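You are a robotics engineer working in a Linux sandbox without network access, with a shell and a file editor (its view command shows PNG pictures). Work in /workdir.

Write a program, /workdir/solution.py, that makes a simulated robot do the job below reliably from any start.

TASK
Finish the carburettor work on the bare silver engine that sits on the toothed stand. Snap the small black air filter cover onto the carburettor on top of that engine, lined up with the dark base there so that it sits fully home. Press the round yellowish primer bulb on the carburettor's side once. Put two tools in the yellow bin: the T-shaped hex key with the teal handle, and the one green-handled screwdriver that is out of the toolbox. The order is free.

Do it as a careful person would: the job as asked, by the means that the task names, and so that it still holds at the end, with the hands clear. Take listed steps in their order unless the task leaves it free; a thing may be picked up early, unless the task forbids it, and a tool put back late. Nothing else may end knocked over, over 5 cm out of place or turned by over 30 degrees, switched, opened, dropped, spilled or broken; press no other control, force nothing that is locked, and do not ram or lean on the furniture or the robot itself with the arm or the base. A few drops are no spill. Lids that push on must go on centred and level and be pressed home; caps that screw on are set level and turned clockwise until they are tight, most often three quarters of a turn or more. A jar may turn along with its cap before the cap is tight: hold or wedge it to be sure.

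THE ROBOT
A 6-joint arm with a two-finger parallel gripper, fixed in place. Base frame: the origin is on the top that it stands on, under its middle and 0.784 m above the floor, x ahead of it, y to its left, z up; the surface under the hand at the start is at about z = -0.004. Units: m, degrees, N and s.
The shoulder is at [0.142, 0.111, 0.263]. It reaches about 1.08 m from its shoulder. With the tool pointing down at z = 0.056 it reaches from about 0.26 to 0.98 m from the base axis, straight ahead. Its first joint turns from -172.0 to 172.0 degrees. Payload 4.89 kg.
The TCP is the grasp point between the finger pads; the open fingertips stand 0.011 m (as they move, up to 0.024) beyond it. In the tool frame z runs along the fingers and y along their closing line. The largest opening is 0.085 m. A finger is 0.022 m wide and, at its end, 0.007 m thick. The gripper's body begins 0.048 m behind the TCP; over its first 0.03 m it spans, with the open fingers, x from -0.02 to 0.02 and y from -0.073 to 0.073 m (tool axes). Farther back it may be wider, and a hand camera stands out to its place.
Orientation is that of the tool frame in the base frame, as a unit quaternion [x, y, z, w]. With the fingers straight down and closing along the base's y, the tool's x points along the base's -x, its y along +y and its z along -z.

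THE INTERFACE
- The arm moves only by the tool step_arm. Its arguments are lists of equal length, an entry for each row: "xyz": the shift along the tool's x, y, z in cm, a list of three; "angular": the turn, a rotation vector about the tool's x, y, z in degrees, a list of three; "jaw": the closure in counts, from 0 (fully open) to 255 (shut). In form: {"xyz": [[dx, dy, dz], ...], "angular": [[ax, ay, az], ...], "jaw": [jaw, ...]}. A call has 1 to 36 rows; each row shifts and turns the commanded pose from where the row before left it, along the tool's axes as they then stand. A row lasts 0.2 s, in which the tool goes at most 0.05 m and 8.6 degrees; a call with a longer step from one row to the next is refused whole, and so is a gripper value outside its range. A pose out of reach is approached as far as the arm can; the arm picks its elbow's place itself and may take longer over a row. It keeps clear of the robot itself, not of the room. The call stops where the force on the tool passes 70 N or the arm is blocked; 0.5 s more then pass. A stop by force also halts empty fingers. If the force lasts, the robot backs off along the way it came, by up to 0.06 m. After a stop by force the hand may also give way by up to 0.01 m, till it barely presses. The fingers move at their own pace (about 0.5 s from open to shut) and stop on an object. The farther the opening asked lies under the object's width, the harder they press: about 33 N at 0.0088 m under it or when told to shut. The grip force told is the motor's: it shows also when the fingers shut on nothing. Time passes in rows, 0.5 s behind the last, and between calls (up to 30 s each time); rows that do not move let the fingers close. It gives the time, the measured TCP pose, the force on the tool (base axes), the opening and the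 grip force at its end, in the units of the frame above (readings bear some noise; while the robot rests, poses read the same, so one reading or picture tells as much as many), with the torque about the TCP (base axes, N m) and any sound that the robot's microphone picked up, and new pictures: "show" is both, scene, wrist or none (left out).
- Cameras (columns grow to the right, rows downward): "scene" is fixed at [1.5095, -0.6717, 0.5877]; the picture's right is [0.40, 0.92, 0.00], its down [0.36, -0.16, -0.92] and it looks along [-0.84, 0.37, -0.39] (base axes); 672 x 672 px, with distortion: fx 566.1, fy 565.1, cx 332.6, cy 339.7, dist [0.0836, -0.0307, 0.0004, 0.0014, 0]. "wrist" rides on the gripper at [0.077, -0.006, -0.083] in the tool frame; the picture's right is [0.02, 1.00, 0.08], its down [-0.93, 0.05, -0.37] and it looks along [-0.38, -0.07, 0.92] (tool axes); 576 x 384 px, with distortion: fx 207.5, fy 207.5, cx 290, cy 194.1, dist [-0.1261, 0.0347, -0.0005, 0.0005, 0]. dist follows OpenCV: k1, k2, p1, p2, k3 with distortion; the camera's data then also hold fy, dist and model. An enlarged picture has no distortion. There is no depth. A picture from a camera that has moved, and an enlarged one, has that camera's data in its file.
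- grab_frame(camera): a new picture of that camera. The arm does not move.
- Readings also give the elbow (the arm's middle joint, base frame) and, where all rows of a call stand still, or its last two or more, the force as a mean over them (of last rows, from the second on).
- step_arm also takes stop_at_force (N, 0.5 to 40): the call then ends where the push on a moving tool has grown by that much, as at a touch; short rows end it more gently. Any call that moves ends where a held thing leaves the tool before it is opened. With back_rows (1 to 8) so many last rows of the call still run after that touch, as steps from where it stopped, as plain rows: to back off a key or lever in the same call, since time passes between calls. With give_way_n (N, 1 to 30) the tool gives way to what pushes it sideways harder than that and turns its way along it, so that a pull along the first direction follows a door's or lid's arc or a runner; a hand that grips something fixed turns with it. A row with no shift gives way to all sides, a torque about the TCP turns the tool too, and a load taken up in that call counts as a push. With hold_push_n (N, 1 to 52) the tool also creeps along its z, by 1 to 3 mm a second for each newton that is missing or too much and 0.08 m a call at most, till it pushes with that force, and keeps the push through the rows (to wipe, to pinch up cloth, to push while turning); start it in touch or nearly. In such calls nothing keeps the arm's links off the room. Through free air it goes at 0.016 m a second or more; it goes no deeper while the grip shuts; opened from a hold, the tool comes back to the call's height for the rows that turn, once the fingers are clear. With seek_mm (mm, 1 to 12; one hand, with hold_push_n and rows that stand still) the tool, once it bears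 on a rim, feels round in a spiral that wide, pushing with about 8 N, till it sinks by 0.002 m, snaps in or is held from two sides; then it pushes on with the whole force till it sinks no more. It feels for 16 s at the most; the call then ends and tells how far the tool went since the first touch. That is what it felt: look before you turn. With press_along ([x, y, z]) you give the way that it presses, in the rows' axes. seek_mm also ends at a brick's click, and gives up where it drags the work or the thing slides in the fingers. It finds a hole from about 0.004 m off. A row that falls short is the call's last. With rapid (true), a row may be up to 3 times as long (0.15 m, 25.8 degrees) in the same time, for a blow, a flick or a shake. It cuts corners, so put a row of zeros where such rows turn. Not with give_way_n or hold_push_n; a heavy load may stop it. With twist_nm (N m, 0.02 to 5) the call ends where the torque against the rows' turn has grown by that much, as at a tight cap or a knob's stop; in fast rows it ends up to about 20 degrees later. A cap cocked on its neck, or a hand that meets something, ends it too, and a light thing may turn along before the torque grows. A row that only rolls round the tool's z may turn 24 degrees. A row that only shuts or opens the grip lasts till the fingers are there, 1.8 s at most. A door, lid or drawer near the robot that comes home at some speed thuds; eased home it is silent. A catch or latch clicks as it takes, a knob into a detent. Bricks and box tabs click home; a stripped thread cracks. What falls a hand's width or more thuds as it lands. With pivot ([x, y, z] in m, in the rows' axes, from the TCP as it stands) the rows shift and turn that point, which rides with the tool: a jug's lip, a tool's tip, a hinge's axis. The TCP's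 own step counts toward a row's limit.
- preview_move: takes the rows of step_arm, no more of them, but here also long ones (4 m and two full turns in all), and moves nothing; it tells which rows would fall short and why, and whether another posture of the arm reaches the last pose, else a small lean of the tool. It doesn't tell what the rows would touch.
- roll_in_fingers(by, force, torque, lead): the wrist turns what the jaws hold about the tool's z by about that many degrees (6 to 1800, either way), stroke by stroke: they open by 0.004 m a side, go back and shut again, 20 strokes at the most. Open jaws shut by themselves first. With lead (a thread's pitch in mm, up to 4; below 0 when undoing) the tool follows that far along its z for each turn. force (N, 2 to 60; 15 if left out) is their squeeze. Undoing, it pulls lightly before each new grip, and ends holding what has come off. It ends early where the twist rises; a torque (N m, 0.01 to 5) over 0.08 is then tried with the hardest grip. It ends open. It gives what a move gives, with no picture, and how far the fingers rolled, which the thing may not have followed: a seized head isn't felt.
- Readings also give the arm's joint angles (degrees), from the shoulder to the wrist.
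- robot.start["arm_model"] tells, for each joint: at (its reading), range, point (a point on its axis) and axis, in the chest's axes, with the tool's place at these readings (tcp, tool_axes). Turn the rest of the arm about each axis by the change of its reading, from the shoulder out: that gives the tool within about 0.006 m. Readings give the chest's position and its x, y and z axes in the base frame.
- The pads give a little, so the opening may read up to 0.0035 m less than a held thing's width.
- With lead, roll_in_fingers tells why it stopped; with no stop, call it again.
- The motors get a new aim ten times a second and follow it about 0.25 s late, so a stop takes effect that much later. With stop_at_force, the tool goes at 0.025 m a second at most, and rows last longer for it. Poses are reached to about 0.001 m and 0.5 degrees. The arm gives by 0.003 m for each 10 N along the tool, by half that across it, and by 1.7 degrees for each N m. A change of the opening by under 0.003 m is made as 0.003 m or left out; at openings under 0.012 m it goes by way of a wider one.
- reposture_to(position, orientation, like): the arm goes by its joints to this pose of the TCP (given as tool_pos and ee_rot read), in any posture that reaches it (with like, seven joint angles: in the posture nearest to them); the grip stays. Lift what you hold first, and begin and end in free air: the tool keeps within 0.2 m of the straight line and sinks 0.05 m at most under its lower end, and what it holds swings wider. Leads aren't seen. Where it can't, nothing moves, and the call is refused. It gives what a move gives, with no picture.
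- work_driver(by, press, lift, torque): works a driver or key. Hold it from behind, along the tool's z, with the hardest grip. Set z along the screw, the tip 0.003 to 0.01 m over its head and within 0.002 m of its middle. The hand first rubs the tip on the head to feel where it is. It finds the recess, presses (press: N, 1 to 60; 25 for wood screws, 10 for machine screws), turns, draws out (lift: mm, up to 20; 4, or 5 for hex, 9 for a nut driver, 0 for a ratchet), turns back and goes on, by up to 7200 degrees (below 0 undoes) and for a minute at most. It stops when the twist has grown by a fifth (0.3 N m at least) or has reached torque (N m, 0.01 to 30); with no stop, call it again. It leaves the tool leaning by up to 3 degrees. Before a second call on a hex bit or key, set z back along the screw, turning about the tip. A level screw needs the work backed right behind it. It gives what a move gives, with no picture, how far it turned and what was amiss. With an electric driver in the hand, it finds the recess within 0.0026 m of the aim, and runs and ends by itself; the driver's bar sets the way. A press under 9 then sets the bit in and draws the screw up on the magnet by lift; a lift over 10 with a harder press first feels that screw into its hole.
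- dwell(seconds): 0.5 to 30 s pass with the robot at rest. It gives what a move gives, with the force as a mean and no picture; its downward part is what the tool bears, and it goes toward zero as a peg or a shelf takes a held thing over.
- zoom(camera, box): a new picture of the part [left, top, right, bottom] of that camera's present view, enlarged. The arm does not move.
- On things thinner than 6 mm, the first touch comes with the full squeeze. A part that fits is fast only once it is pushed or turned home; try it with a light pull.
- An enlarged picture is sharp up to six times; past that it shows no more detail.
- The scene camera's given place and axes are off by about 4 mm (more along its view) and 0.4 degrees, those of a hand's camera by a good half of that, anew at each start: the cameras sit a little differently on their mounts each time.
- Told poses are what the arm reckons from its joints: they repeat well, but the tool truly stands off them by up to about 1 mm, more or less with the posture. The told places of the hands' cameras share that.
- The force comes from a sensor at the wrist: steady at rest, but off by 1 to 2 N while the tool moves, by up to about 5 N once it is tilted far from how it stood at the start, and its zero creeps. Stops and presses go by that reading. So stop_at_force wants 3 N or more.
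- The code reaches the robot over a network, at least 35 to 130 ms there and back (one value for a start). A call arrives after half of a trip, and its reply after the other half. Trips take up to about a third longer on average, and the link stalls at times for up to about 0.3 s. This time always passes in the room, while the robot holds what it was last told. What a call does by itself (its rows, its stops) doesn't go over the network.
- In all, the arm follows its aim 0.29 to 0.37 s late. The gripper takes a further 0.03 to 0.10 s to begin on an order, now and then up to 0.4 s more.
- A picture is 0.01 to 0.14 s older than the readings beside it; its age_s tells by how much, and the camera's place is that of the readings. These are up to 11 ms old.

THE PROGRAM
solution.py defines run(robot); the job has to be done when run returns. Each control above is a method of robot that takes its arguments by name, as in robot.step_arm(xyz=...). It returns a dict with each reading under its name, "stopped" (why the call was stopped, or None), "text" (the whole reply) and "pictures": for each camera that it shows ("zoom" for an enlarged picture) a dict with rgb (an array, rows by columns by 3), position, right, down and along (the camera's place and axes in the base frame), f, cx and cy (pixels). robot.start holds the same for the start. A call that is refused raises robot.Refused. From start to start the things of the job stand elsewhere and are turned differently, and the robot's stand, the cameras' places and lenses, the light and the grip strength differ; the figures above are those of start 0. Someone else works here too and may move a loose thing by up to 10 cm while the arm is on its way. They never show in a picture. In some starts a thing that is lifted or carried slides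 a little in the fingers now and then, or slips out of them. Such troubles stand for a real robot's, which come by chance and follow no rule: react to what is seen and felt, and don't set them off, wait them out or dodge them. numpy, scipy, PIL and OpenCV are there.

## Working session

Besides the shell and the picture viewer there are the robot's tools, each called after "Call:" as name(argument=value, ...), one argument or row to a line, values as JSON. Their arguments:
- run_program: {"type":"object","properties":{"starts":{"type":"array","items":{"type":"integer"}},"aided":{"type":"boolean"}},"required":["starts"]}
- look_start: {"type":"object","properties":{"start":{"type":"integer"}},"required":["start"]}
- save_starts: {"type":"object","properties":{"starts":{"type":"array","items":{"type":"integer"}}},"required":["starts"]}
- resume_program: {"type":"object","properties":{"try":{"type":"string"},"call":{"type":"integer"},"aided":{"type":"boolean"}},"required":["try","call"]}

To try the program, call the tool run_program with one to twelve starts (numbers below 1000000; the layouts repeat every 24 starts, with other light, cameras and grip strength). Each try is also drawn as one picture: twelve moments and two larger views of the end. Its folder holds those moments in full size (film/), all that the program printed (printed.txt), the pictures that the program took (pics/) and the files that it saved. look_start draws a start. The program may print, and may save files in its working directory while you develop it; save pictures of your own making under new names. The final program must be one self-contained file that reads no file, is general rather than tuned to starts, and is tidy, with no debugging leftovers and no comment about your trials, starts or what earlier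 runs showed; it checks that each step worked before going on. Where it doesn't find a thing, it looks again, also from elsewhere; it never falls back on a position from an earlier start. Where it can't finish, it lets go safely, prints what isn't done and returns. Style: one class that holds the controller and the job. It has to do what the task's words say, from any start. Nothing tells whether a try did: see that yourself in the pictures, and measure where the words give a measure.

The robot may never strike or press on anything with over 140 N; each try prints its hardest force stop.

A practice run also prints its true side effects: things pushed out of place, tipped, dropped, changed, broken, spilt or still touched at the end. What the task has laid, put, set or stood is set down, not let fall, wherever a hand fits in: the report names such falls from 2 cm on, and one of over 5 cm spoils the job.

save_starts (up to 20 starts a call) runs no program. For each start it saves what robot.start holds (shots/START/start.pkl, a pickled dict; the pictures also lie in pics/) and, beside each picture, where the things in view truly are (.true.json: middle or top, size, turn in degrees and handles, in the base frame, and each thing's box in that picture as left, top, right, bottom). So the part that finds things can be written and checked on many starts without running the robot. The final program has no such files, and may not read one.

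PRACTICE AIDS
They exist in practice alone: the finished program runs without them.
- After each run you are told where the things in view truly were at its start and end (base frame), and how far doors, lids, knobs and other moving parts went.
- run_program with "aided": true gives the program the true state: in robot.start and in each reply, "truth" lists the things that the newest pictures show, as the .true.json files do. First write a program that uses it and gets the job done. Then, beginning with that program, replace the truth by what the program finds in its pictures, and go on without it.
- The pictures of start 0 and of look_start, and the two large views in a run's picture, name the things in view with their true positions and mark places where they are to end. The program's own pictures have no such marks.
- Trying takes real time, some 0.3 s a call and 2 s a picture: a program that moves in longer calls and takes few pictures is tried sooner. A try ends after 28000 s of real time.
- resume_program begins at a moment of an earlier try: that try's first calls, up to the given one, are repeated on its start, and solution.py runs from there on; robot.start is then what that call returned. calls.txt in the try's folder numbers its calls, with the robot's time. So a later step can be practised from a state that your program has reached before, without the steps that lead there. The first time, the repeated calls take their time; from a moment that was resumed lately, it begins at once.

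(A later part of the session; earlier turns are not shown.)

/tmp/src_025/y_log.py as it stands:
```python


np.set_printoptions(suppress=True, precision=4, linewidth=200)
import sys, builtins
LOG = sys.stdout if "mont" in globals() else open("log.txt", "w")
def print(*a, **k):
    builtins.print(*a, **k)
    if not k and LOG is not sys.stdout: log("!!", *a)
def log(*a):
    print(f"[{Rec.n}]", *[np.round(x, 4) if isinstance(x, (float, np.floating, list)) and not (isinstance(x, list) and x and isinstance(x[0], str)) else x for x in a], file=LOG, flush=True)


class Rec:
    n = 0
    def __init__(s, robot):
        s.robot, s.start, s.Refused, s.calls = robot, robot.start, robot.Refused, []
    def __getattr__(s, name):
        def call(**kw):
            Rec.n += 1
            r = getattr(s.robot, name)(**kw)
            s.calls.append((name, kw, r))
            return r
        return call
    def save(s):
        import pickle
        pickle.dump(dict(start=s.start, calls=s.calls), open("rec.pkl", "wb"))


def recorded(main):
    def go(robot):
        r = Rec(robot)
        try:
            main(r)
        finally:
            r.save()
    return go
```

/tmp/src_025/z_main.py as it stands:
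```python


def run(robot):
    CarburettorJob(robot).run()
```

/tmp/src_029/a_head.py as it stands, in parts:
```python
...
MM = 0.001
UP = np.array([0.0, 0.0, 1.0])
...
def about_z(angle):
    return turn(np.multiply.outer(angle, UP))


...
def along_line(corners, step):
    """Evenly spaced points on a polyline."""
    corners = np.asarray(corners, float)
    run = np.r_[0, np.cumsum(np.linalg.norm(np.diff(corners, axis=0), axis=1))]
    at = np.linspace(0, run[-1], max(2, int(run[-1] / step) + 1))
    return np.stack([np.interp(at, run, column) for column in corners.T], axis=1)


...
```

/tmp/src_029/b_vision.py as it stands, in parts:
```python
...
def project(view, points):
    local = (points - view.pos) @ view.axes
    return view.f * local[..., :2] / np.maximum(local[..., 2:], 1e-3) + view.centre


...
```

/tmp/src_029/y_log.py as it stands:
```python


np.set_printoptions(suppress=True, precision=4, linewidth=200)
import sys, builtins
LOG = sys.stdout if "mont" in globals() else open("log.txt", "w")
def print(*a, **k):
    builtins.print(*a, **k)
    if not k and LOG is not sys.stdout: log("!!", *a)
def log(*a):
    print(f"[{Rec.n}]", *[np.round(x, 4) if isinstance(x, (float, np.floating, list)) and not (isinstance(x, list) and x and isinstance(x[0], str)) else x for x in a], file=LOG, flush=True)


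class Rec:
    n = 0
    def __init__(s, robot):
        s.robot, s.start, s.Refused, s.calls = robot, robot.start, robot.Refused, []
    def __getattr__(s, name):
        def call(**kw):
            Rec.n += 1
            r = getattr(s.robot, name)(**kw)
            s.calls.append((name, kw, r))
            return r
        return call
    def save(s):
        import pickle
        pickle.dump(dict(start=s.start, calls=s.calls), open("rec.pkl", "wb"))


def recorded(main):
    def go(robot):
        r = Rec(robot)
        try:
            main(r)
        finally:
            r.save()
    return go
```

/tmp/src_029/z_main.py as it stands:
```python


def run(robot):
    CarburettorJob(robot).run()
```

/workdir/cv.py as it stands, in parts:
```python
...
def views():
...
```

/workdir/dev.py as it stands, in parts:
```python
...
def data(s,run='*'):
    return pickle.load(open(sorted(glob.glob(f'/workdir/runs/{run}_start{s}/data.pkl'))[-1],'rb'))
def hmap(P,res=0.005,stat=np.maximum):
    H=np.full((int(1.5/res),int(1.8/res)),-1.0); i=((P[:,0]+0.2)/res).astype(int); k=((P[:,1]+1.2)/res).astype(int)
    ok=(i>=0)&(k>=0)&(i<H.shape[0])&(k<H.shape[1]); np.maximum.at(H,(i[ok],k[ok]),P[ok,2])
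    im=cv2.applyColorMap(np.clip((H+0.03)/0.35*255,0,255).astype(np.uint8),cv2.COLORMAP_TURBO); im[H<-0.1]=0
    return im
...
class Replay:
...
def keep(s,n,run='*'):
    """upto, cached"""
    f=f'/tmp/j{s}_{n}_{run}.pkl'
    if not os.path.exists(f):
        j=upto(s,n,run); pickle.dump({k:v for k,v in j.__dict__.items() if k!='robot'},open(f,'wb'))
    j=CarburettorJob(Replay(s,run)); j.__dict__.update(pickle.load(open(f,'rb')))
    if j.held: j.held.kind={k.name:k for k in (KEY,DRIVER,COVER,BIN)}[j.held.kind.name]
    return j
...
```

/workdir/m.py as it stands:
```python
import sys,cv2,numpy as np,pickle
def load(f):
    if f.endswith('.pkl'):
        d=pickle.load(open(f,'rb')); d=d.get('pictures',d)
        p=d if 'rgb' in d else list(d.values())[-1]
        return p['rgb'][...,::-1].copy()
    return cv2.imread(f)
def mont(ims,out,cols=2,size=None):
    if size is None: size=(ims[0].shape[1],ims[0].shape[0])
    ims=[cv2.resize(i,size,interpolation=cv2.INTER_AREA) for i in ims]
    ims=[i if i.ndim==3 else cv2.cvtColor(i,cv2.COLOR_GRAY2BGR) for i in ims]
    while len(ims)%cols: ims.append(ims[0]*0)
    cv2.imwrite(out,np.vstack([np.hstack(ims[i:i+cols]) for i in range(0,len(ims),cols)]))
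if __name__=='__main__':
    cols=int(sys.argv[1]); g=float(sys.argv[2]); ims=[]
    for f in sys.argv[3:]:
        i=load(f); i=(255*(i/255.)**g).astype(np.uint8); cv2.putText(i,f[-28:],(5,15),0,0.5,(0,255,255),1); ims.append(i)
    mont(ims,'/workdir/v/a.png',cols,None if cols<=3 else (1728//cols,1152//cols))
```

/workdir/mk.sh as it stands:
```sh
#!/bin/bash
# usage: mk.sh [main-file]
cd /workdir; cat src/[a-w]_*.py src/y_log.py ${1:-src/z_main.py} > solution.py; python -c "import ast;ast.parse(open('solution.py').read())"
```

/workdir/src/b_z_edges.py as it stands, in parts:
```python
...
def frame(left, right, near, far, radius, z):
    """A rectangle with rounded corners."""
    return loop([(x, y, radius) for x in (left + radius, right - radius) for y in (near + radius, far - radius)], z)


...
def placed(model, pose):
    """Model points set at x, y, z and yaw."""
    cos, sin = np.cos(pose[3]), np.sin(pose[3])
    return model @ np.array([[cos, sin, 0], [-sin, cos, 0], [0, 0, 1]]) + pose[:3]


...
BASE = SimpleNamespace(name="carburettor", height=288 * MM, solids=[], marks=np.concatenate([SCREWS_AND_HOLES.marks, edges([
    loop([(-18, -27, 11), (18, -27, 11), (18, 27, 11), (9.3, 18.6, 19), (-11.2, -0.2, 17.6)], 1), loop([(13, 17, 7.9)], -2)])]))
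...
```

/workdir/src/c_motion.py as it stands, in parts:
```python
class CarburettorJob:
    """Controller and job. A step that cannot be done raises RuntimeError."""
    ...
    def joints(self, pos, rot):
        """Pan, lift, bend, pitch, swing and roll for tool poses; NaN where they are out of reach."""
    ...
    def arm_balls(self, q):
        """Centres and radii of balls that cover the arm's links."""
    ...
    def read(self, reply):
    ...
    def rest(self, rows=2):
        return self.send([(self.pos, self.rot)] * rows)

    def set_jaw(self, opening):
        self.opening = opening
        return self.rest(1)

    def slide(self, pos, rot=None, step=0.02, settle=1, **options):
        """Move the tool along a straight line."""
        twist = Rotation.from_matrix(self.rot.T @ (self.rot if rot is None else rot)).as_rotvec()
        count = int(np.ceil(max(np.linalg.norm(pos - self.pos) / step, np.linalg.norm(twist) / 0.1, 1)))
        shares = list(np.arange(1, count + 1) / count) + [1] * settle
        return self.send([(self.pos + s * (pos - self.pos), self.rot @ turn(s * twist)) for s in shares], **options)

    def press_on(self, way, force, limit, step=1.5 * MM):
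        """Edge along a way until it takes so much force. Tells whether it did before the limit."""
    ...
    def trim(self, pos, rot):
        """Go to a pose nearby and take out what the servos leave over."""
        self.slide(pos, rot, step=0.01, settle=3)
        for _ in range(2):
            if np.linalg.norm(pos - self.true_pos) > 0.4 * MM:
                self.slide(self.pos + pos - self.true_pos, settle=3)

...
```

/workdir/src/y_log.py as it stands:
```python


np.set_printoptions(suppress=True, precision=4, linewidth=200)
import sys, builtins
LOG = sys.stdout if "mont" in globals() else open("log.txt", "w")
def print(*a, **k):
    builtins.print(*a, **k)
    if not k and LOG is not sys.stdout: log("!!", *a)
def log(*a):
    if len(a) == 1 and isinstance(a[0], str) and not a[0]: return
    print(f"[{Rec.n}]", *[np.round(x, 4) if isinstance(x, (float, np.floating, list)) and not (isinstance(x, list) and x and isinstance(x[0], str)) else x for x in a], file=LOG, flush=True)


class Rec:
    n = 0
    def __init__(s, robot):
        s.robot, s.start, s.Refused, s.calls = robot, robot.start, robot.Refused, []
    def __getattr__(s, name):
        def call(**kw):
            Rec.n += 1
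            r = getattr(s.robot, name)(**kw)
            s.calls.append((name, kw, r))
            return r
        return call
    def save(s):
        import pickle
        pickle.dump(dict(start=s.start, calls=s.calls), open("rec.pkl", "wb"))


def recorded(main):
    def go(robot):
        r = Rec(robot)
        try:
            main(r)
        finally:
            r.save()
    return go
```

```bash
cd /workdir && python - <<'E'
from dev import *
j=keep(56,143,'031'); R=Replay(56,'031'); print(R.start['arm_model']['range'])
q=j.joints(j.true_pos,j.true_rot); print(np.degrees(q),R.calls[142][2]['joint angles'])
c,r=j.arm_balls(q); d,i=j.tree.query(c); k=np.argsort(d-r)[:5]
for a in k: print(a,c[a],r[a],(d-r)[a],j.tree.data[i[a]])
T={}
for n,kw,rr in R.calls[:150]:
    for t in rr.get('truth') or []: T[t['name']]=t
for t in T.values():
    if np.hypot(t['centre'][0]-c[k[0]][0],t['centre'][1]-c[k[0]][1])<0.2: print(t['name'],t['centre'],t.get('size'),t.get('yaw'),t.get('foot_top_z'))
im=hmap(j.tree.data,0.003)
for a,b in zip(c,r): cv2.circle(im,(int((a[1]+1.2)/0.003),int((a[0]+0.2)/0.003)),int(b/0.003),(255,255,255),1)
im=im[100:400,280:580]
pics=[R.calls[i][2]['pictures']['wrist']['rgb'][...,::-1].copy() for i in range(133,138) if R.calls[i][0]=='grab_frame']
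mont([im,pics[0]],'v/a.png',2,(700,600))
E
```

```text
[[-170.0, 170.0], [-95.0, 112.0], [0.0, 0.0], [2.0, 164.0], [-66.0, 273.0], [-170.0, 170.0], [-175.0, 175.0]]
[ -8.2151  48.6533 115.0678  11.9634  13.2799 133.048 ] [-8.2, 41.3, 0.0, 115.0, 168.3, 76.7, 133.1]
45 [0.6255 0.0701 0.1768] 0.043 0.007594871512145954 [0.6031 0.0302 0.155 ]
34 [ 0.4911 -0.0764  0.2229] 0.056 0.009384778425712857 [ 0.5563 -0.0812  0.225 ]
46 [0.6309 0.0747 0.1545] 0.043 0.00945341676268665 [0.6031 0.0302 0.155 ]
35 [ 0.4964 -0.0398  0.2229] 0.056 0.011464439074292072 [ 0.5582 -0.0667  0.225 ]
44 [0.62   0.0654 0.1991] 0.043 0.01581847474387666 [0.6422 0.0124 0.1868]
carburettor [0.648, -0.114, 0.261] [0.069, 0.089, 0.037] -83.0 [0.242, 0.279]
choke lever [0.61, -0.115, 0.27] None None None
left carburettor screw [0.647, -0.115, 0.257] [0.009, 0.009, 0.045] -83.0 [0.235, 0.28]
intake block [0.661, -0.123, 0.232] [0.049, 0.04, 0.02] -83.0 [0.222, 0.242]
starter cup [0.623, -0.119, 0.193] None None None
bare engine [0.639, -0.115, 0.196] [0.119, 0.16, 0.13] -83.0 [0.131, 0.262]
stop switch wire [0.662, -0.016, 0.203] None None None
sprocket engine stand [0.649, -0.125, 0.061] [0.222, 0.193, 0.14] -48.0 [-0.009, 0.131]
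left socket screw [0.669, -0.103, 0.226] [0.008, 0.008, 0.026] -83.0 [0.213, 0.239]
air filter cover [0.641, -0.11, 0.321] [0.064, 0.082, 0.027] 96.0 [0.306, 0.337]
slotted cylinder cover [0.646, 0.213, 0.017] [0.113, 0.097, 0.052] -66.0 [-0.009, 0.043]
```

View /workdir/v/a.png

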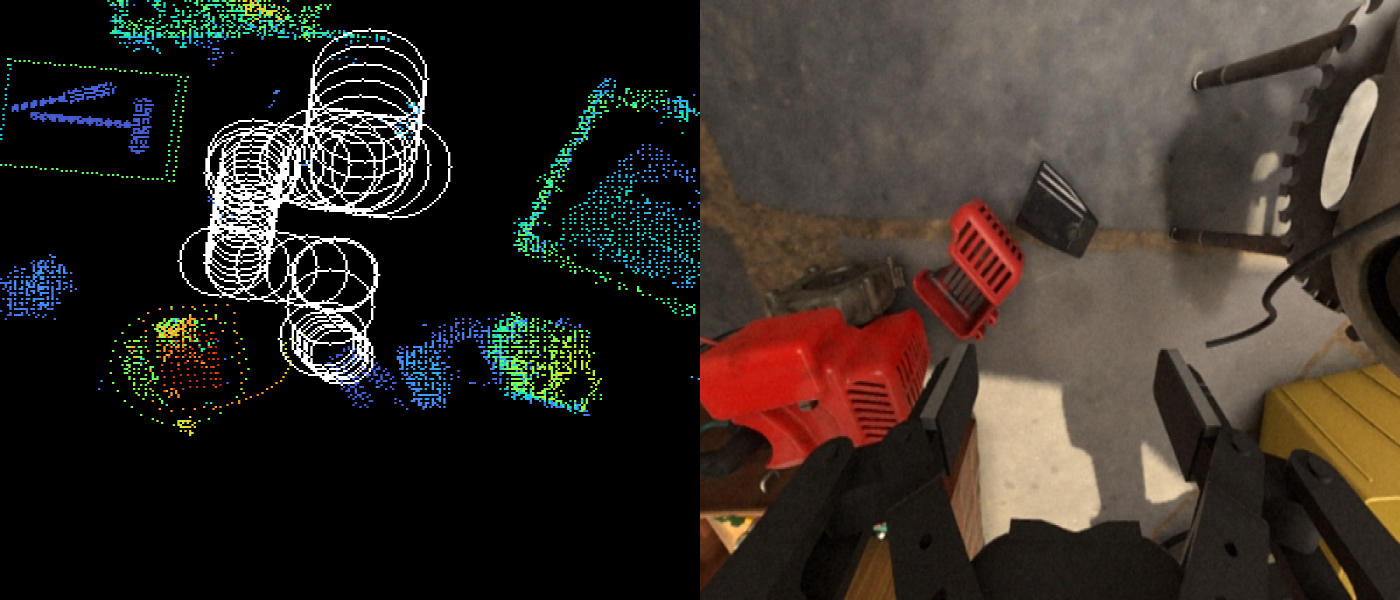

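```bash
cd /workdir && python - <<'E'
from dev import *
j=keep(56,143,'031'); base=j.poses[BASE.name]
ims=[]
for v in j.views[1:]:
    c=project(v,base[:3]-0.09*UP)
    if 90<c[0]<490 and 70<c[1]<250:
        d=(v.pos-base[:3])@about_z(base[3])
        s=0.17*v.f/((base[:3]-0.09*UP-v.pos)@v.axes[:,2]); k=250/s
        M=np.array([[k,0,250-k*c[0]],[0,k,250-k*c[1]]]); im=cv2.warpAffine(v.rgb[...,::-1],M,(500,500),flags=cv2.INTER_CUBIC)
        for p in project(v,placed(along_line(frame(-58,58,-82,70,15,-87),8)*MM,base)): cv2.circle(im,tuple((M@np.r_[p,1]).astype(int)),1,(0,255,0),-1)
        for y in (-90,-100,-110,-120): cv2.circle(im,tuple((M@np.r_[project(v,placed(np.array([7,y,-87])*MM,base)),1]).astype(int)),2,(0,0,255),-1)
        cv2.putText(im,str(d.round(2)),(5,15),0,0.5,(0,255,255),1); ims.append((abs(d[1]+0.1),im))
ims=[i for _,i in sorted(ims,key=lambda a:a[0])]; print(len(ims))
mont(ims[:3],'v/a.png',3)
E
```

```text
3
```

View /workdir/v/a.png

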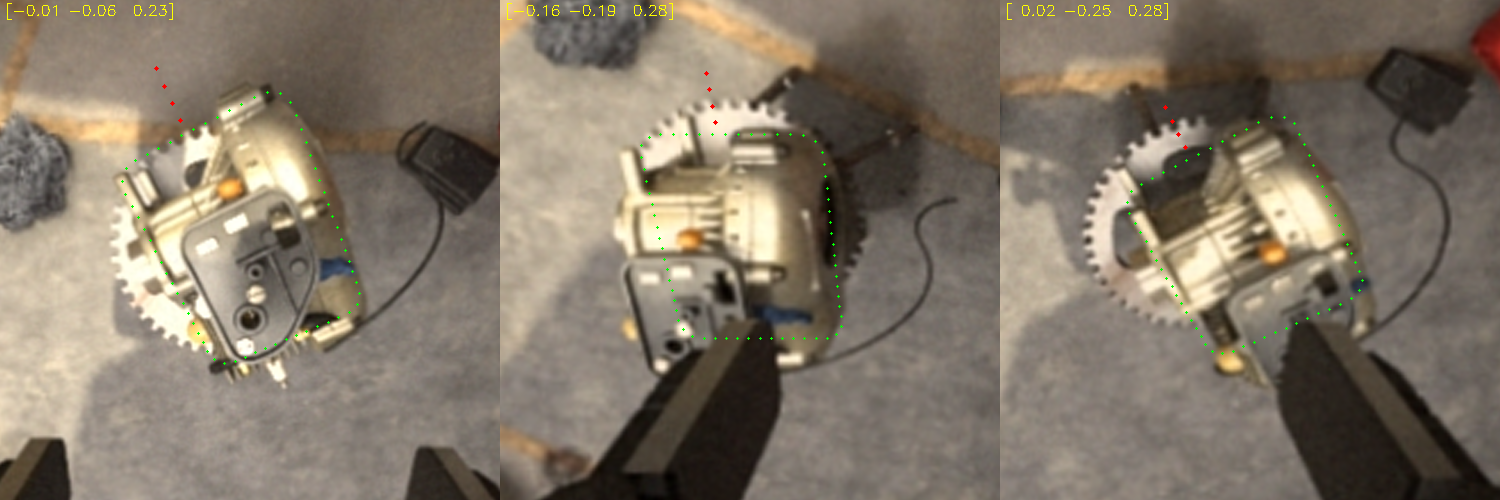

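```bash
cd /workdir && cat > x2.py <<'E'
@recorded
def run(robot):
    j = CarburettorJob.__new__(CarburettorJob)
    j.robot, j.clicked, j.snapped, j.held, j.opening, j.barred = robot, False, False, None, 0, []
    j.read(robot.dwell(seconds=0.5)); j.pos, j.rot, j.free_force = j.true_pos, j.true_rot, j.force
    home = j.pos.copy(); way = about_z(np.radians(-125))[:, 1]; side = np.cross(UP, way)
    def show(o):
        t = robot.grab_frame(camera="scene")["truth"]
        print(o + str((j.snapped, j.width, [(x["centre"], x["yaw"], x["tilt"]) for x in t if x["name"] in ("air filter cover",)])))
    for off in (4, 8, 15, -8, -15, 0):
        j.trim(home + off * MM * way + 0.004 * UP, j.rot)
        j.press_on(-UP, 20 if off else 4, 0.03, 2.5 * MM)
        show(f"{off} pushed {(j.true_pos[2] - home[2]) * 1000:.1f}")
        j.slide(j.true_pos + 0.5 * MM * UP, settle=0)
        j.set_jaw(0.074); j.rest(4); show("   released")
        if off:
            j.set_jaw(0); j.slide(j.pos + 0.012 * UP)
    j.slide(j.pos + 0.035 * UP); j.set_jaw(0); show("up")
    for i in range(20):
        j.slide(j.pos - 2.5 * MM * UP, settle=2)
        if j.force[2] > 3: show(f"press {j.force}")
        if j.force[2] > 24: break
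E
./mk.sh x2.py
```

```text
(no output)
```

Call:
resume_program(
  try="031_start55",
  call=149,
  aided=true,
)

```text
start 55: the program ran to its end; ended at 456 s after 128 calls; force stops 0; side effects: filter cover is still touched; picture: runs/036_start55/film.png
truly, at the start (base frame, m): carburettor middle [0.472, -0.214, 0.266], turned 56.0 degrees; primer bulb middle [0.484, -0.173, 0.262], slid to -0.0 (shut 0.0, open 0.006); four millimetre tee hex key middle [0.665, 0.074, 0.005], turned -136.0 degrees; parts bin middle [0.734, -0.668, 0.062], turned -159.0 degrees; short green screwdriver middle [0.867, -0.185, 0.004], turned 21.0 degrees; choke lever middle [0.501, -0.238, 0.275], turned to 0.0 degrees (shut 0.0, open 40.0); intake block middle [0.467, -0.199, 0.237], turned 56.0 degrees; starter cup middle [0.492, -0.228, 0.198], turned to 0.0 degrees (shut 0.0, open 360.0); bare engine middle [0.478, -0.22, 0.201], turned 56.0 degrees; sprocket engine stand middle [0.477, -0.205, 0.066], turned 91.0 degrees; stop switch wire middle [0.395, -0.278, 0.208]; ignition lead middle [0.583, 0.199, 0.127]; spark plug boot middle [0.615, 0.229, 0.149], turned 111.0 degrees; spare engine spark plug middle [0.616, 0.235, 0.129], turned 111.0 degrees; oily cotton rag middle [0.687, -0.148, 0.01]; spare engine cover screw middle [0.585, 0.273, 0.134], turned 111.0 degrees
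truly, at the end (base frame, m): carburettor middle [0.473, -0.214, 0.265], turned 56.0 degrees; primer bulb middle [0.485, -0.173, 0.262], slid to -0.0 (shut 0.0, open 0.006); four millimetre tee hex key middle [0.743, -0.643, 0.009], turned -39.0 degrees; parts bin middle [0.734, -0.668, 0.062], turned -159.0 degrees; short green screwdriver middle [0.731, -0.709, 0.008], turned -84.0 degrees; air filter cover middle [0.474, -0.22, 0.3], turned -118.0 degrees; choke lever middle [0.501, -0.237, 0.274], turned to 0.0 degrees (shut 0.0, open 40.0); right carburettor screw middle [0.461, -0.186, 0.262], turned 56.0 degrees; throttle lever middle [0.452, -0.178, 0.262], turned to -0.0 degrees (shut 0.0, open 60.0); intake block middle [0.467, -0.2, 0.237], turned 56.0 degrees; starter cup middle [0.492, -0.228, 0.198], turned to 0.0 degrees (shut 0.0, open 360.0); bare engine middle [0.478, -0.22, 0.201], turned 56.0 degrees; stop switch wire middle [0.395, -0.279, 0.208]; spark plug middle [0.412, -0.155, 0.186], turned 56.0 degrees; sprocket engine stand middle [0.477, -0.205, 0.066], turned 91.0 degrees; oily cotton rag middle [0.687, -0.148, 0.01]
truly, parts that move: primer bulb slides from 0 (shut) to 6 (open) mm: -0 at the start, -0 to -0 on the way, -0 at the end; choke lever turns from 0 (shut) to 40 (open) degrees: 0 at the start, 0 to 0 on the way, 0 at the end; starter cup turns from 0 (shut) to 360 (open) degrees: 0 at the start, 0 to 0 on the way, 0 at the end; throttle lever turns from 0 (shut) to 60 (open) degrees: -0 at the start, -0 to -0 on the way, -0 at the end
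4 pushed -10.6(False, 0.0601, [([0.476, -0.225, 0.297], -125.0, 1)])
   released(False, 0.0744, [([0.476, -0.224, 0.298], -125.0, 1)])
8 pushed -10.7(False, 0.0601, [([0.479, -0.228, 0.297], -125.0, 1)])
   released(False, 0.0744, [([0.478, -0.227, 0.298], -125.0, 1)])
15 pushed -12.0(False, 0.0605, [([0.485, -0.231, 0.297], -125.0, 1)])
   released(False, 0.074, [([0.484, -0.23, 0.298], -125.0, 1)])
-8 pushed -12.4(False, 0.0605, [([0.466, -0.219, 0.298], -124.0, 1)])
   released(False, 0.074, [([0.465, -0.218, 0.298], -124.0, 1)])
-15 pushed -13.3(False, 0.0608, [([0.46, -0.214, 0.298], -124.0, 1)])
   released(False, 0.0744, [([0.459, -0.213, 0.298], -124.0, 1)])
0 pushed -10.7(False, 0.0605, [([0.472, -0.223, 0.301], -124.0, 1)])
   released(False, 0.074, [([0.471, -0.222, 0.301], -124.0, 0)])
up(False, 0.0, [([0.474, -0.22, 0.301], -118.0, 0)])
press [-0.71 -0.13  6.91](False, 0.0, [([0.474, -0.22, 0.301], -118.0, 0)])
press [-1.54  0.26 11.3 ](False, 0.0, [([0.474, -0.22, 0.301], -118.0, 1)])
press [-2.28  0.83 14.85](True, 0.0, [([0.474, -0.22, 0.3], -118.0, 0)])
press [-2.63  1.29 21.42](True, 0.0, [([0.474, -0.22, 0.3], -118.0, 1)])
press [-2.89  1.82 26.08](True, 0.0, [([0.474, -0.22, 0.3], -118.0, 1)])
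```

```bash
cd /workdir && wc -l src/* && cat src/a_head.py src/b_z_edges.py
```

```text
   63 src/a_head.py
  104 src/b_vision.py
  248 src/b_z_edges.py
  278 src/c_motion.py
  273 src/d_cam.py
  202 src/e_handle.py
  249 src/f_job.py
   60 src/x_collect.py
   37 src/y_log.py
    4 src/z_main.py
 1518 total
"""Carburettor job: two tools into the yellow bin, primer bulb pressed, filter cover snapped on."""
from types import SimpleNamespace

import cv2
import numpy as np
from scipy import ndimage
from scipy.optimize import least_squares, minimize
from scipy.spatial import Delaunay, cKDTree
from scipy.spatial.transform import Rotation

MM = 0.001
UP = np.array([0.0, 0.0, 1.0])
FLAT = np.array([1.0, 1.0, 0.0])
HOVER = 0.07  # height over a grip from which the last look is taken
SNUG = 0.005  # how much the fingers stay open for the last of the way down to a thing
RELEASE = 0.012  # how much the fingers open to let go
MAST = np.array([-0.089, -0.166])  # the robot's own mast; the arm's links stay 0.06 m from its axis
STATIONS = np.radians(np.arange(-115, 81, 30))  # bearings at which the bench is scanned
JOINT_SWEEP = np.array([0.8, 0.8, 0.5, 0.3, 0.25, 0.1])  # how far the hand moves for a radian of each joint


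# ---------------------------------------------------------------- geometry

def unit(v):
    return v / np.linalg.norm(v, axis=-1, keepdims=True)


def turn(vector):
    """Rotation matrix of a rotation vector."""
    return Rotation.from_rotvec(vector).as_matrix()


def about_z(angle):
    return turn(np.multiply.outer(angle, UP))


def hand_axes(yaw, pitch=0.0, roll=0.0):
    """Fingers down and the tool's x along yaw; then leaned about the tool's x and y."""
    return about_z(yaw) @ turn(np.multiply.outer(np.pi + roll, [1, 0, 0])) @ turn(np.multiply.outer(pitch, [0, 1, 0]))


def apart(a, b):
    """Distance as seen from above."""
    return np.hypot(a[..., 0] - b[..., 0], a[..., 1] - b[..., 1])


def heading(v):
    return np.arctan2(v[..., 1], v[..., 0])


def along_line(corners, step):
    """Evenly spaced points on a polyline."""
    corners = np.asarray(corners, float)
    run = np.r_[0, np.cumsum(np.linalg.norm(np.diff(corners, axis=0), axis=1))]
    at = np.linspace(0, run[-1], max(2, int(run[-1] / step) + 1))
    return np.stack([np.interp(at, run, column) for column in corners.T], axis=1)


def tip_reach(opening):
    """How far the fingertips stand beyond the TCP at this opening."""
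    return np.interp(opening / MM, [0, 18, 31, 45, 58, 72, 85], [23.4, 23.7, 22.9, 21.2, 18.9, 15, 10.5]) * MM


# ---------------------------------------------------------------- edge models

def loop(discs, z):
    """The closed outline round some discs (x, y, radius) at a height."""
    discs = np.array(discs, float)
    ways = about_z(np.linspace(0, 2 * np.pi, 97))[:, :2, 0]
    outer = discs[np.argmax(ways @ discs[:, :2].T + discs[:, 2], axis=1)]
    return np.c_[outer[:, :2] + outer[:, 2:] * ways, np.full(len(ways), z)]


def frame(left, right, near, far, radius, z):
    """A rectangle with rounded corners."""
    return loop([(x, y, radius) for x in (left + radius, right - radius) for y in (near + radius, far - radius)], z)


def edges(lines, step=2.0):
    """Polylines in millimetres as short pieces (start, end) in metres."""
    runs = [along_line(line, step) * MM for line in lines]
    return np.concatenate([np.stack([run[:-1], run[1:]], 1) for run in runs])


def placed(model, pose):
    """Model points set at x, y, z and yaw."""
    cos, sin = np.cos(pose[3]), np.sin(pose[3])
    return model @ np.array([[cos, sin, 0], [-sin, cos, 0], [0, 0, 1]]) + pose[:3]


def edge_field(rgb, grain):
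    """Edges as vectors at twice their angle, evened out over strong and weak contrast."""
    tone = cv2.GaussianBlur(np.log(rgb + np.float32(20)), (0, 0), grain)
    slope = (cv2.Sobel(tone, -1, 0, 1) - 1j * cv2.Sobel(tone, -1, 1, 0)) * grain / 8
    doubled = (slope * slope).mean(-1)
    power = abs(doubled)
    doubled /= np.sqrt((power + 1e-9) * (cv2.GaussianBlur(power, (0, 0), 4 * grain) + 0.012 ** 2))
    return np.dstack([doubled.real, doubled.imag]).astype(np.float32)


def edge_support(view, field, pieces):
    """For each piece, how well the picture shows an edge along it."""
    ends = project(view, pieces)
    angle = 2 * heading(ends[:, 1] - ends[:, 0])
    seen = sample(field, ends.mean(1)[None])[0]
    return seen[:, 0] * np.cos(angle) + seen[:, 1] * np.sin(angle)


def climb(merit, start, steps):
    """The nearby values with the greatest merit, and that merit."""
    simplex = np.vstack([np.zeros(len(start)), np.eye(len(start))])
    best = minimize(lambda v: -merit(start + v * steps), simplex[0], method="Nelder-Mead",
                    options=dict(initial_simplex=simplex, xatol=0.03, fatol=1e-3, adaptive=True))
    return start + best.x * steps, -best.fun


def visible_edges(shape, view, place):
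    """A shape's marks and the outline of its convex solids, as the view shows them."""
    seen = [project(view, place(solid * MM)).astype(np.float32) for solid in shape.solids]
    hulls = [cv2.convexHull(corners, returnPoints=False).ravel() for corners in seen]
    pieces = [shape.marks]
    for solid, hull in zip(shape.solids, hulls):
        outline = edges([solid[np.r_[hull, hull[0]]]], shape.step)
        middles = project(view, place(outline.mean(1))).tolist()
        depth = [[cv2.pointPolygonTest(corners[other], at, True) for at in middles] for corners, other in zip(seen, hulls)]
        pieces.append(outline[np.max(depth, axis=0) < 0.6])
    pieces = np.concatenate(pieces)
    return pieces[sample(view.open, project(view, place(pieces.mean(1)))[None], cv2.INTER_NEAREST)[0] > 0]


def fit_edges(views, shape, place, values, steps, blurs):
    """Fit place(points, values) of a shape to the edges in the views, from coarse to fine (blurs in mm)."""
    merit = 0.0
    for blur in np.multiply(blurs, MM):
        terms = []
        for view in views:
            pieces = visible_edges(shape, view, lambda points: place(points, values))
            if len(pieces) > 20:
                grain = blur * view.f / np.linalg.norm(place(pieces, values).mean((0, 1)) - view.pos)
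                terms.append((view, edge_field(view.rgb, max(0.7, grain)), pieces))
        if not terms:
            return values, 0.0
        values, merit = climb(lambda v: np.hstack([edge_support(view, field, place(pieces, v))
                                                   for view, field, pieces in terms]).mean(), values, np.multiply(steps, blur))
    return values, merit


def fit_lying(view, shape, guess, blurs):
    """The pose of a shape on the level of a guess, and its merit."""
    values, merit = fit_edges([view], shape, lambda points, v: placed(points, np.insert(v, 2, guess[2])),
                              guess[[0, 1, 3]], [1, 1, 20], blurs)
    return np.insert(values, 2, guess[2]), merit


def search_edges(views, pieces, around, reach, cell):
    """Poses of a flat edge model on the level of a point and within reach of it, the best first."""
    size = int(np.linalg.norm(pieces[..., :2], axis=-1).max() / cell) + 2
    half = int(reach / cell) + size
    grid = around + cell * np.dstack([*np.mgrid[-half:half + 1, -half:half + 1][::-1], np.zeros([2 * half + 1] * 2)])
    field, weight = 0, 0.01
    for view in views:
        pixels = project(view, grid + pieces[..., 2].mean() * UP)
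        soft = cv2.GaussianBlur(view.rgb, (0, 0), 0.4 * cell * view.f / np.linalg.norm(around - view.pos))
        free = cv2.erode(sample(view.open, pixels, cv2.INTER_NEAREST), np.ones((7, 7)))[..., None]
        field, weight = field + edge_field(sample(soft, pixels), 0.9) * free, weight + free
    field = cv2.GaussianBlur(field / weight ** 0.75, (0, 0), 0.7).astype(np.float32)
    merit = yaws = np.full([2 * (half - size) + 1] * 2, -1.0)
    for yaw in np.radians(np.arange(0, 360, 3 if size > 30 else 6)):
        ends = placed(pieces, np.array([0, 0, 0, yaw]))
        column, row = np.round(ends.mean(1)[:, :2] / cell + size).astype(int).T
        angle = 2 * heading(ends[:, 1] - ends[:, 0])
        stencil = np.zeros((2 * size + 1, 2 * size + 1, 2), np.float32)
        np.add.at(stencil, (row, column), np.c_[np.cos(angle), np.sin(angle)] / len(pieces))
        match = cv2.matchTemplate(field, stencil, cv2.TM_CCORR)
        merit, yaws = np.maximum(merit, match), np.where(match > merit, yaw, yaws)
    peaks = np.argwhere((merit == ndimage.maximum_filter(merit, size)) & (merit > 0.1))
    peaks = sorted(map(tuple, peaks), key=lambda peak: -merit[peak])
    return [np.r_[grid[row + size, column + size], yaws[row, column]] for row, column in peaks[:8]]


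def patches(view, kind, table):
    """Patches of a thing's colour and about its size, as (misfit, pose on the bench)."""
    mask = (coloured(view.rgb, kind.colour) * view.open).astype(np.uint8)
    _, labels, stats, _ = cv2.connectedComponentsWithStats(cv2.morphologyEx(mask, cv2.MORPH_CLOSE, np.ones((3, 3))))
    for label in np.flatnonzero(stats[1:, cv2.CC_STAT_AREA] >= 20) + 1:
        points = on_level(view, np.argwhere(labels == label)[:, ::-1], table + kind.patch[2])[:, :2]
        spread, axes = np.linalg.eigh(np.cov(points.T))
        misfit = np.hypot(*(np.log(np.sqrt(12 * abs(spread[::-1]) + 1e-9) / kind.patch[:2]) * [1.5, 1]))
        if misfit < 0.9:
            yield misfit, np.r_[points.mean(0), table, heading(axes[:, 0])]


# ---------------------------------------------------------------- the things
# Each in its own frame, in millimetres. marks and solids are what a camera sees of it, balls the room that it
# takes; a grip is x, y, the tool's heading in degrees, the width between the fingers and a cost.

def profile(half, z):
    """Both sides of an outline that is mirrored about the x axis."""
    return edges([[(x, side * y, z) for x, y in half] for side in (1, -1)])


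def block(*values):
    """All combinations of the values, one in each row."""
    return np.stack(np.meshgrid(*values, indexing="ij"), -1).reshape(-1, len(values)).astype(float)


SCREWS_AND_HOLES = SimpleNamespace(solids=[], marks=edges([
    loop([(4.6, 4.9, 4.5)], 0.4), loop([(21.6, 28.9, 4.5)], 0.4), loop([(13, 17, 5.6)], -1.5),
    frame(-6.3, 4.6, -33.6, -27.6, 0.5, -1), frame(11.8, 21.5, -29.6, -24.6, 0.5, -1)]))
BASE = SimpleNamespace(name="carburettor", height=288 * MM, solids=[], marks=np.concatenate([SCREWS_AND_HOLES.marks, edges([
    loop([(-18, -27, 11), (18, -27, 11), (18, 27, 11), (9.3, 18.6, 19), (-11.2, -0.2, 17.6)], 1), loop([(13, 17, 7.9)], -2)])]))
ENGINE = MM * np.vstack([
    block(np.linspace(-30, 30, 7), np.linspace(-39, 39, 9), (2, -20)), block((-25, 42), range(-40, 41, 10), (-22, -42)),
    along_line([(-18, 73, -48), (-70, 62, -51), (-107, 42, -65), (-123, 20, -88), (-117, -14, -117), (-144, -23, -125)], 8),
    *[along_line(frame(-58, 58, -82, 70, 15, z), 15) for z in range(-55, -150, -25)],
    *[along_line(loop([(20, 4, 88)], z), 15) for z in range(-150, -280, -25)]])
BULB_TIP = np.array([49.8, 16.8, -22]) * MM
BULB_STROKE = 6 * MM
SEAT = np.array([0, 0, 2 * MM, np.pi])  # the cover's pose on its base
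AIMS = [(0, 0, 27), (0, 0, 32), (0, 0, 45), (0, 2, 32), (0, -2, 32), (2, 0, 32), (-2, 0, 32)]  # x, y and force of each push

SCREW = SimpleNamespace(solids=[], marks=edges([loop([(0, 0, 3.6)], 0), 2.3 * about_z(np.radians(range(0, 361, 60)))[..., 0]], 0.7),
                        place=np.array([0, -17.9, 31.3]) * MM)
COVER_PLAN = np.array([(side * x, y, 3) for x, y in [(28.5, 37.6), (26, 4), (17, -38.2)] for side in (1, -1)])
COVER = SimpleNamespace(
    name="air filter cover", marks=SCREW.marks + SCREW.place, step=2,
    solids=[np.vstack([loop(COVER_PLAN, 0), loop(COVER_PLAN, 11.2), loop(COVER_PLAN - [0, 0, 2], 13.2)])[::3],
            np.vstack([frame(-18, 18, -41.2, 38.8, 3, 13.4), frame(-18, 18, -23, 38.8, 3, 24.3),
                       frame(-16, 16, -23, 36.8, 1, 26.3)])[::3]],
    plan=edges([loop(COVER_PLAN, 10), loop([(0, -18.5, 7)], 25), *[[(x, -15, 22), (x, 36, 22)] for x in (-17, 17)]]),
    balls=np.array([(side * x, y, 12, 12) for x, y in [(21, 31), (19, 16), (17, 1), (13, -15), (10, -31)] for side in (1, -1)]),
    grips=[(0, 8, 90, 60, 0), (0, 1, 90, 59, 0.3), (0, -5, 90, 58, 0.8)], cant=0, top=(0, 4, 26))

UPTURNED_COVER = SimpleNamespace(solids=[], marks=edges([loop(COVER_PLAN - [0, 0, 1], 26.3), loop([(0, -17.9, 7)], 3)]))

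GREEN_OR_TEAL = [(95, 208, 0.2)]  # in the light of the yellow bin the two handles look alike
KEY = SimpleNamespace(
    name="hex key", colour=[(152, 208, 0.2)], patch=(0.072, 0.028, 0.009), solids=[],
    marks=profile([(-76, 0), (-76, 32), (-71, 40), (-60, 39), (-57, 33), (-53, 11), (-49, 5.5), (-42, 4.5), (-42, 2.2),
                   (75, 2.2), (75, 0)], 8),
    handle=block((-70, -62), range(-30, 31, 5), [9]),
    balls=np.vstack([block((-68, -63), range(-32, 33, 16), [9], [9]), block(range(-48, 73, 12), [0], [8], [5])]),
    grips=[(-28, 0, 0, 4, 0), (-66, 22, 90, 20, 0.6), (-66, -22, 90, 20, 0.6), (20, 0, 0, 4, 0.7), (58, 0, 0, 4, 1.1)],
    cant=16, top=(-66, 0, 17))

DRIVER = SimpleNamespace(
    name="screwdriver", colour=[(105, 162, 0.27)], patch=(0.058, 0.016, 0.009), solids=[],
    marks=profile([(-67, 0), (-66, 5), (-59, 9), (-22, 9), (-16, 6.5), (-11, 8.5), (-5, 8.5), (-1, 5), (-1, 2.4),
                   (66, 2.4), (66, 0)], 8),
    handle=block(range(-58, -5, 4), (-4, 4), [8]),
    balls=np.vstack([block(range(-58, -7, 10), [0], [9], [9]), block(range(4, 65, 12), [0], [8], [4])]),
    grips=[(-35, 0, 0, 17, 0), (20, 0, 0, 4, 0.7), (45, 0, 0, 4, 1.1)], cant=16, top=(-35, 0, 18))

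BIN = SimpleNamespace(
    name="yellow bin", colour=[(35, 66, 0.42), (29, 66, 0.6)], patch=(0.25, 0.17, 0.085), size=np.array([0.15, 0.24, 0.125]), floor=3 * MM,
    marks=np.zeros((0, 2, 3)), step=6, cant=32,
    solids=[wall * (1 - 0.04 * FLAT * (1 - wall[:, 2:] / 125)) for wall in (
        block((-75, 75), (-120, 120), (0, 70)), block((-75, 75), (110, 120), (0, 125)),
        block((-75, -66), (-120, 120), (0, 125)), block((66, 75), (-120, 120), (0, 125)))],
    walls=np.vstack([block((-72, 72), np.linspace(-117, 117, 36), np.linspace(8, 124, 18)),
                     block(np.linspace(-72, 72, 22), [117], np.linspace(8, 124, 18)),
                     block(np.linspace(-72, 72, 22), [-115], np.linspace(8, 70, 10)),
                     block((-65, 65), [-117], np.linspace(70, 124, 9)), block(np.linspace(-66, 66, 20), [107], [108])]))


def fit_base(view, guess):
    """The pose of the cover's base, and its merit. The rim comes in last, since it has several edges side by side."""
    ray = np.r_[unit(view.pos - guess[:3]), 0]
    rough = [fit_edges([view], SCREWS_AND_HOLES, placed, guess + nearer * MM * ray, [1, 1, 3, 25], [1.2, 0.5])[0]
             for nearer in range(-20, 21, 10)]
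    return max((fit_edges([view], BASE, placed, pose, [1, 1, 3, 25], [0.35]) for pose in rough), key=lambda fit: fit[1])


def yellow_depth(view, guess):
    """For each pixel, how far (m) it lies inside the outline of a yellow patch; glare within one counts as yellow."""
    mask = np.uint8(coloured(view.rgb, BIN.colour))
    outlines = [line for line in cv2.findContours(mask, cv2.RETR_EXTERNAL, cv2.CHAIN_APPROX_SIMPLE)[0] if cv2.contourArea(line) > 300]
    mask, hull = (cv2.drawContours(0 * mask, lines, -1, 1, cv2.FILLED) for lines in (outlines, list(map(cv2.convexHull, outlines))))
    glare = coloured(view.rgb, [(40, 75, 0.12)]) & (view.rgb[..., 1] > 200) | (view.rgb[..., 1] > 245) & (hull > 0)
    mask = np.uint8(ndimage.binary_fill_holes(mask | glare & cv2.dilate(hull, np.ones((7, 7)))))
    inside, outside = (cv2.distanceTransform(part, cv2.DIST_L2, 5) for part in (mask, 1 - mask))
    pixel = float(np.linalg.norm(guess[:3] + 0.1 * UP - view.pos) / view.f)
    return cv2.GaussianBlur(inside - outside + 0.5 - mask, (0, 0), 0.8) * pixel


def fit_bin(views, guess, size, give):
    """The bin's pose and size (free to differ by a share) from its outline, and the share of it that fits."""
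    depths = [yellow_depth(view, guess) for view in views]

    def place(points, v):
        return placed(points * np.exp(v[3:]) * size / BIN.size, np.r_[v[:2], guess[2], v[2]])

    def misses(v, outlines):
        off = [ndimage.map_coordinates(depth, project(view, place(outline, v)).T[::-1], order=1, mode="nearest")
               for view, depth, outline in zip(views, depths, outlines)]
        return np.hstack([*off, np.tile(v[3:] / give * 0.6 * MM, 8)])

    fits = []
    limit = np.repeat([np.inf, 3 * give], 3)
    for flip in np.radians([0, 90, 180, 270]):
        v = np.r_[guess[:2], guess[3] + flip, 0, 0, 0]
        for tolerance in (10, 4, 2, 1):
            outlines = [visible_edges(BIN, view, lambda points: place(points, v)).mean(1) for view in views]
            fit = least_squares(misses, v, args=(outlines,), loss="cauchy", f_scale=tolerance * MM,
                                x_scale=[1, 1, 10, 10, 10, 10], bounds=(-limit, limit), max_nfev=20)
            v = fit.x
        fits.append((np.exp(-(fit.fun / 0.002) ** 2).mean(), v))
    merit, v = max(fits, key=lambda fit: fit[0])
    return np.r_[v[:2], guess[2], v[2]], np.exp(v[3:]) * size, merit
```

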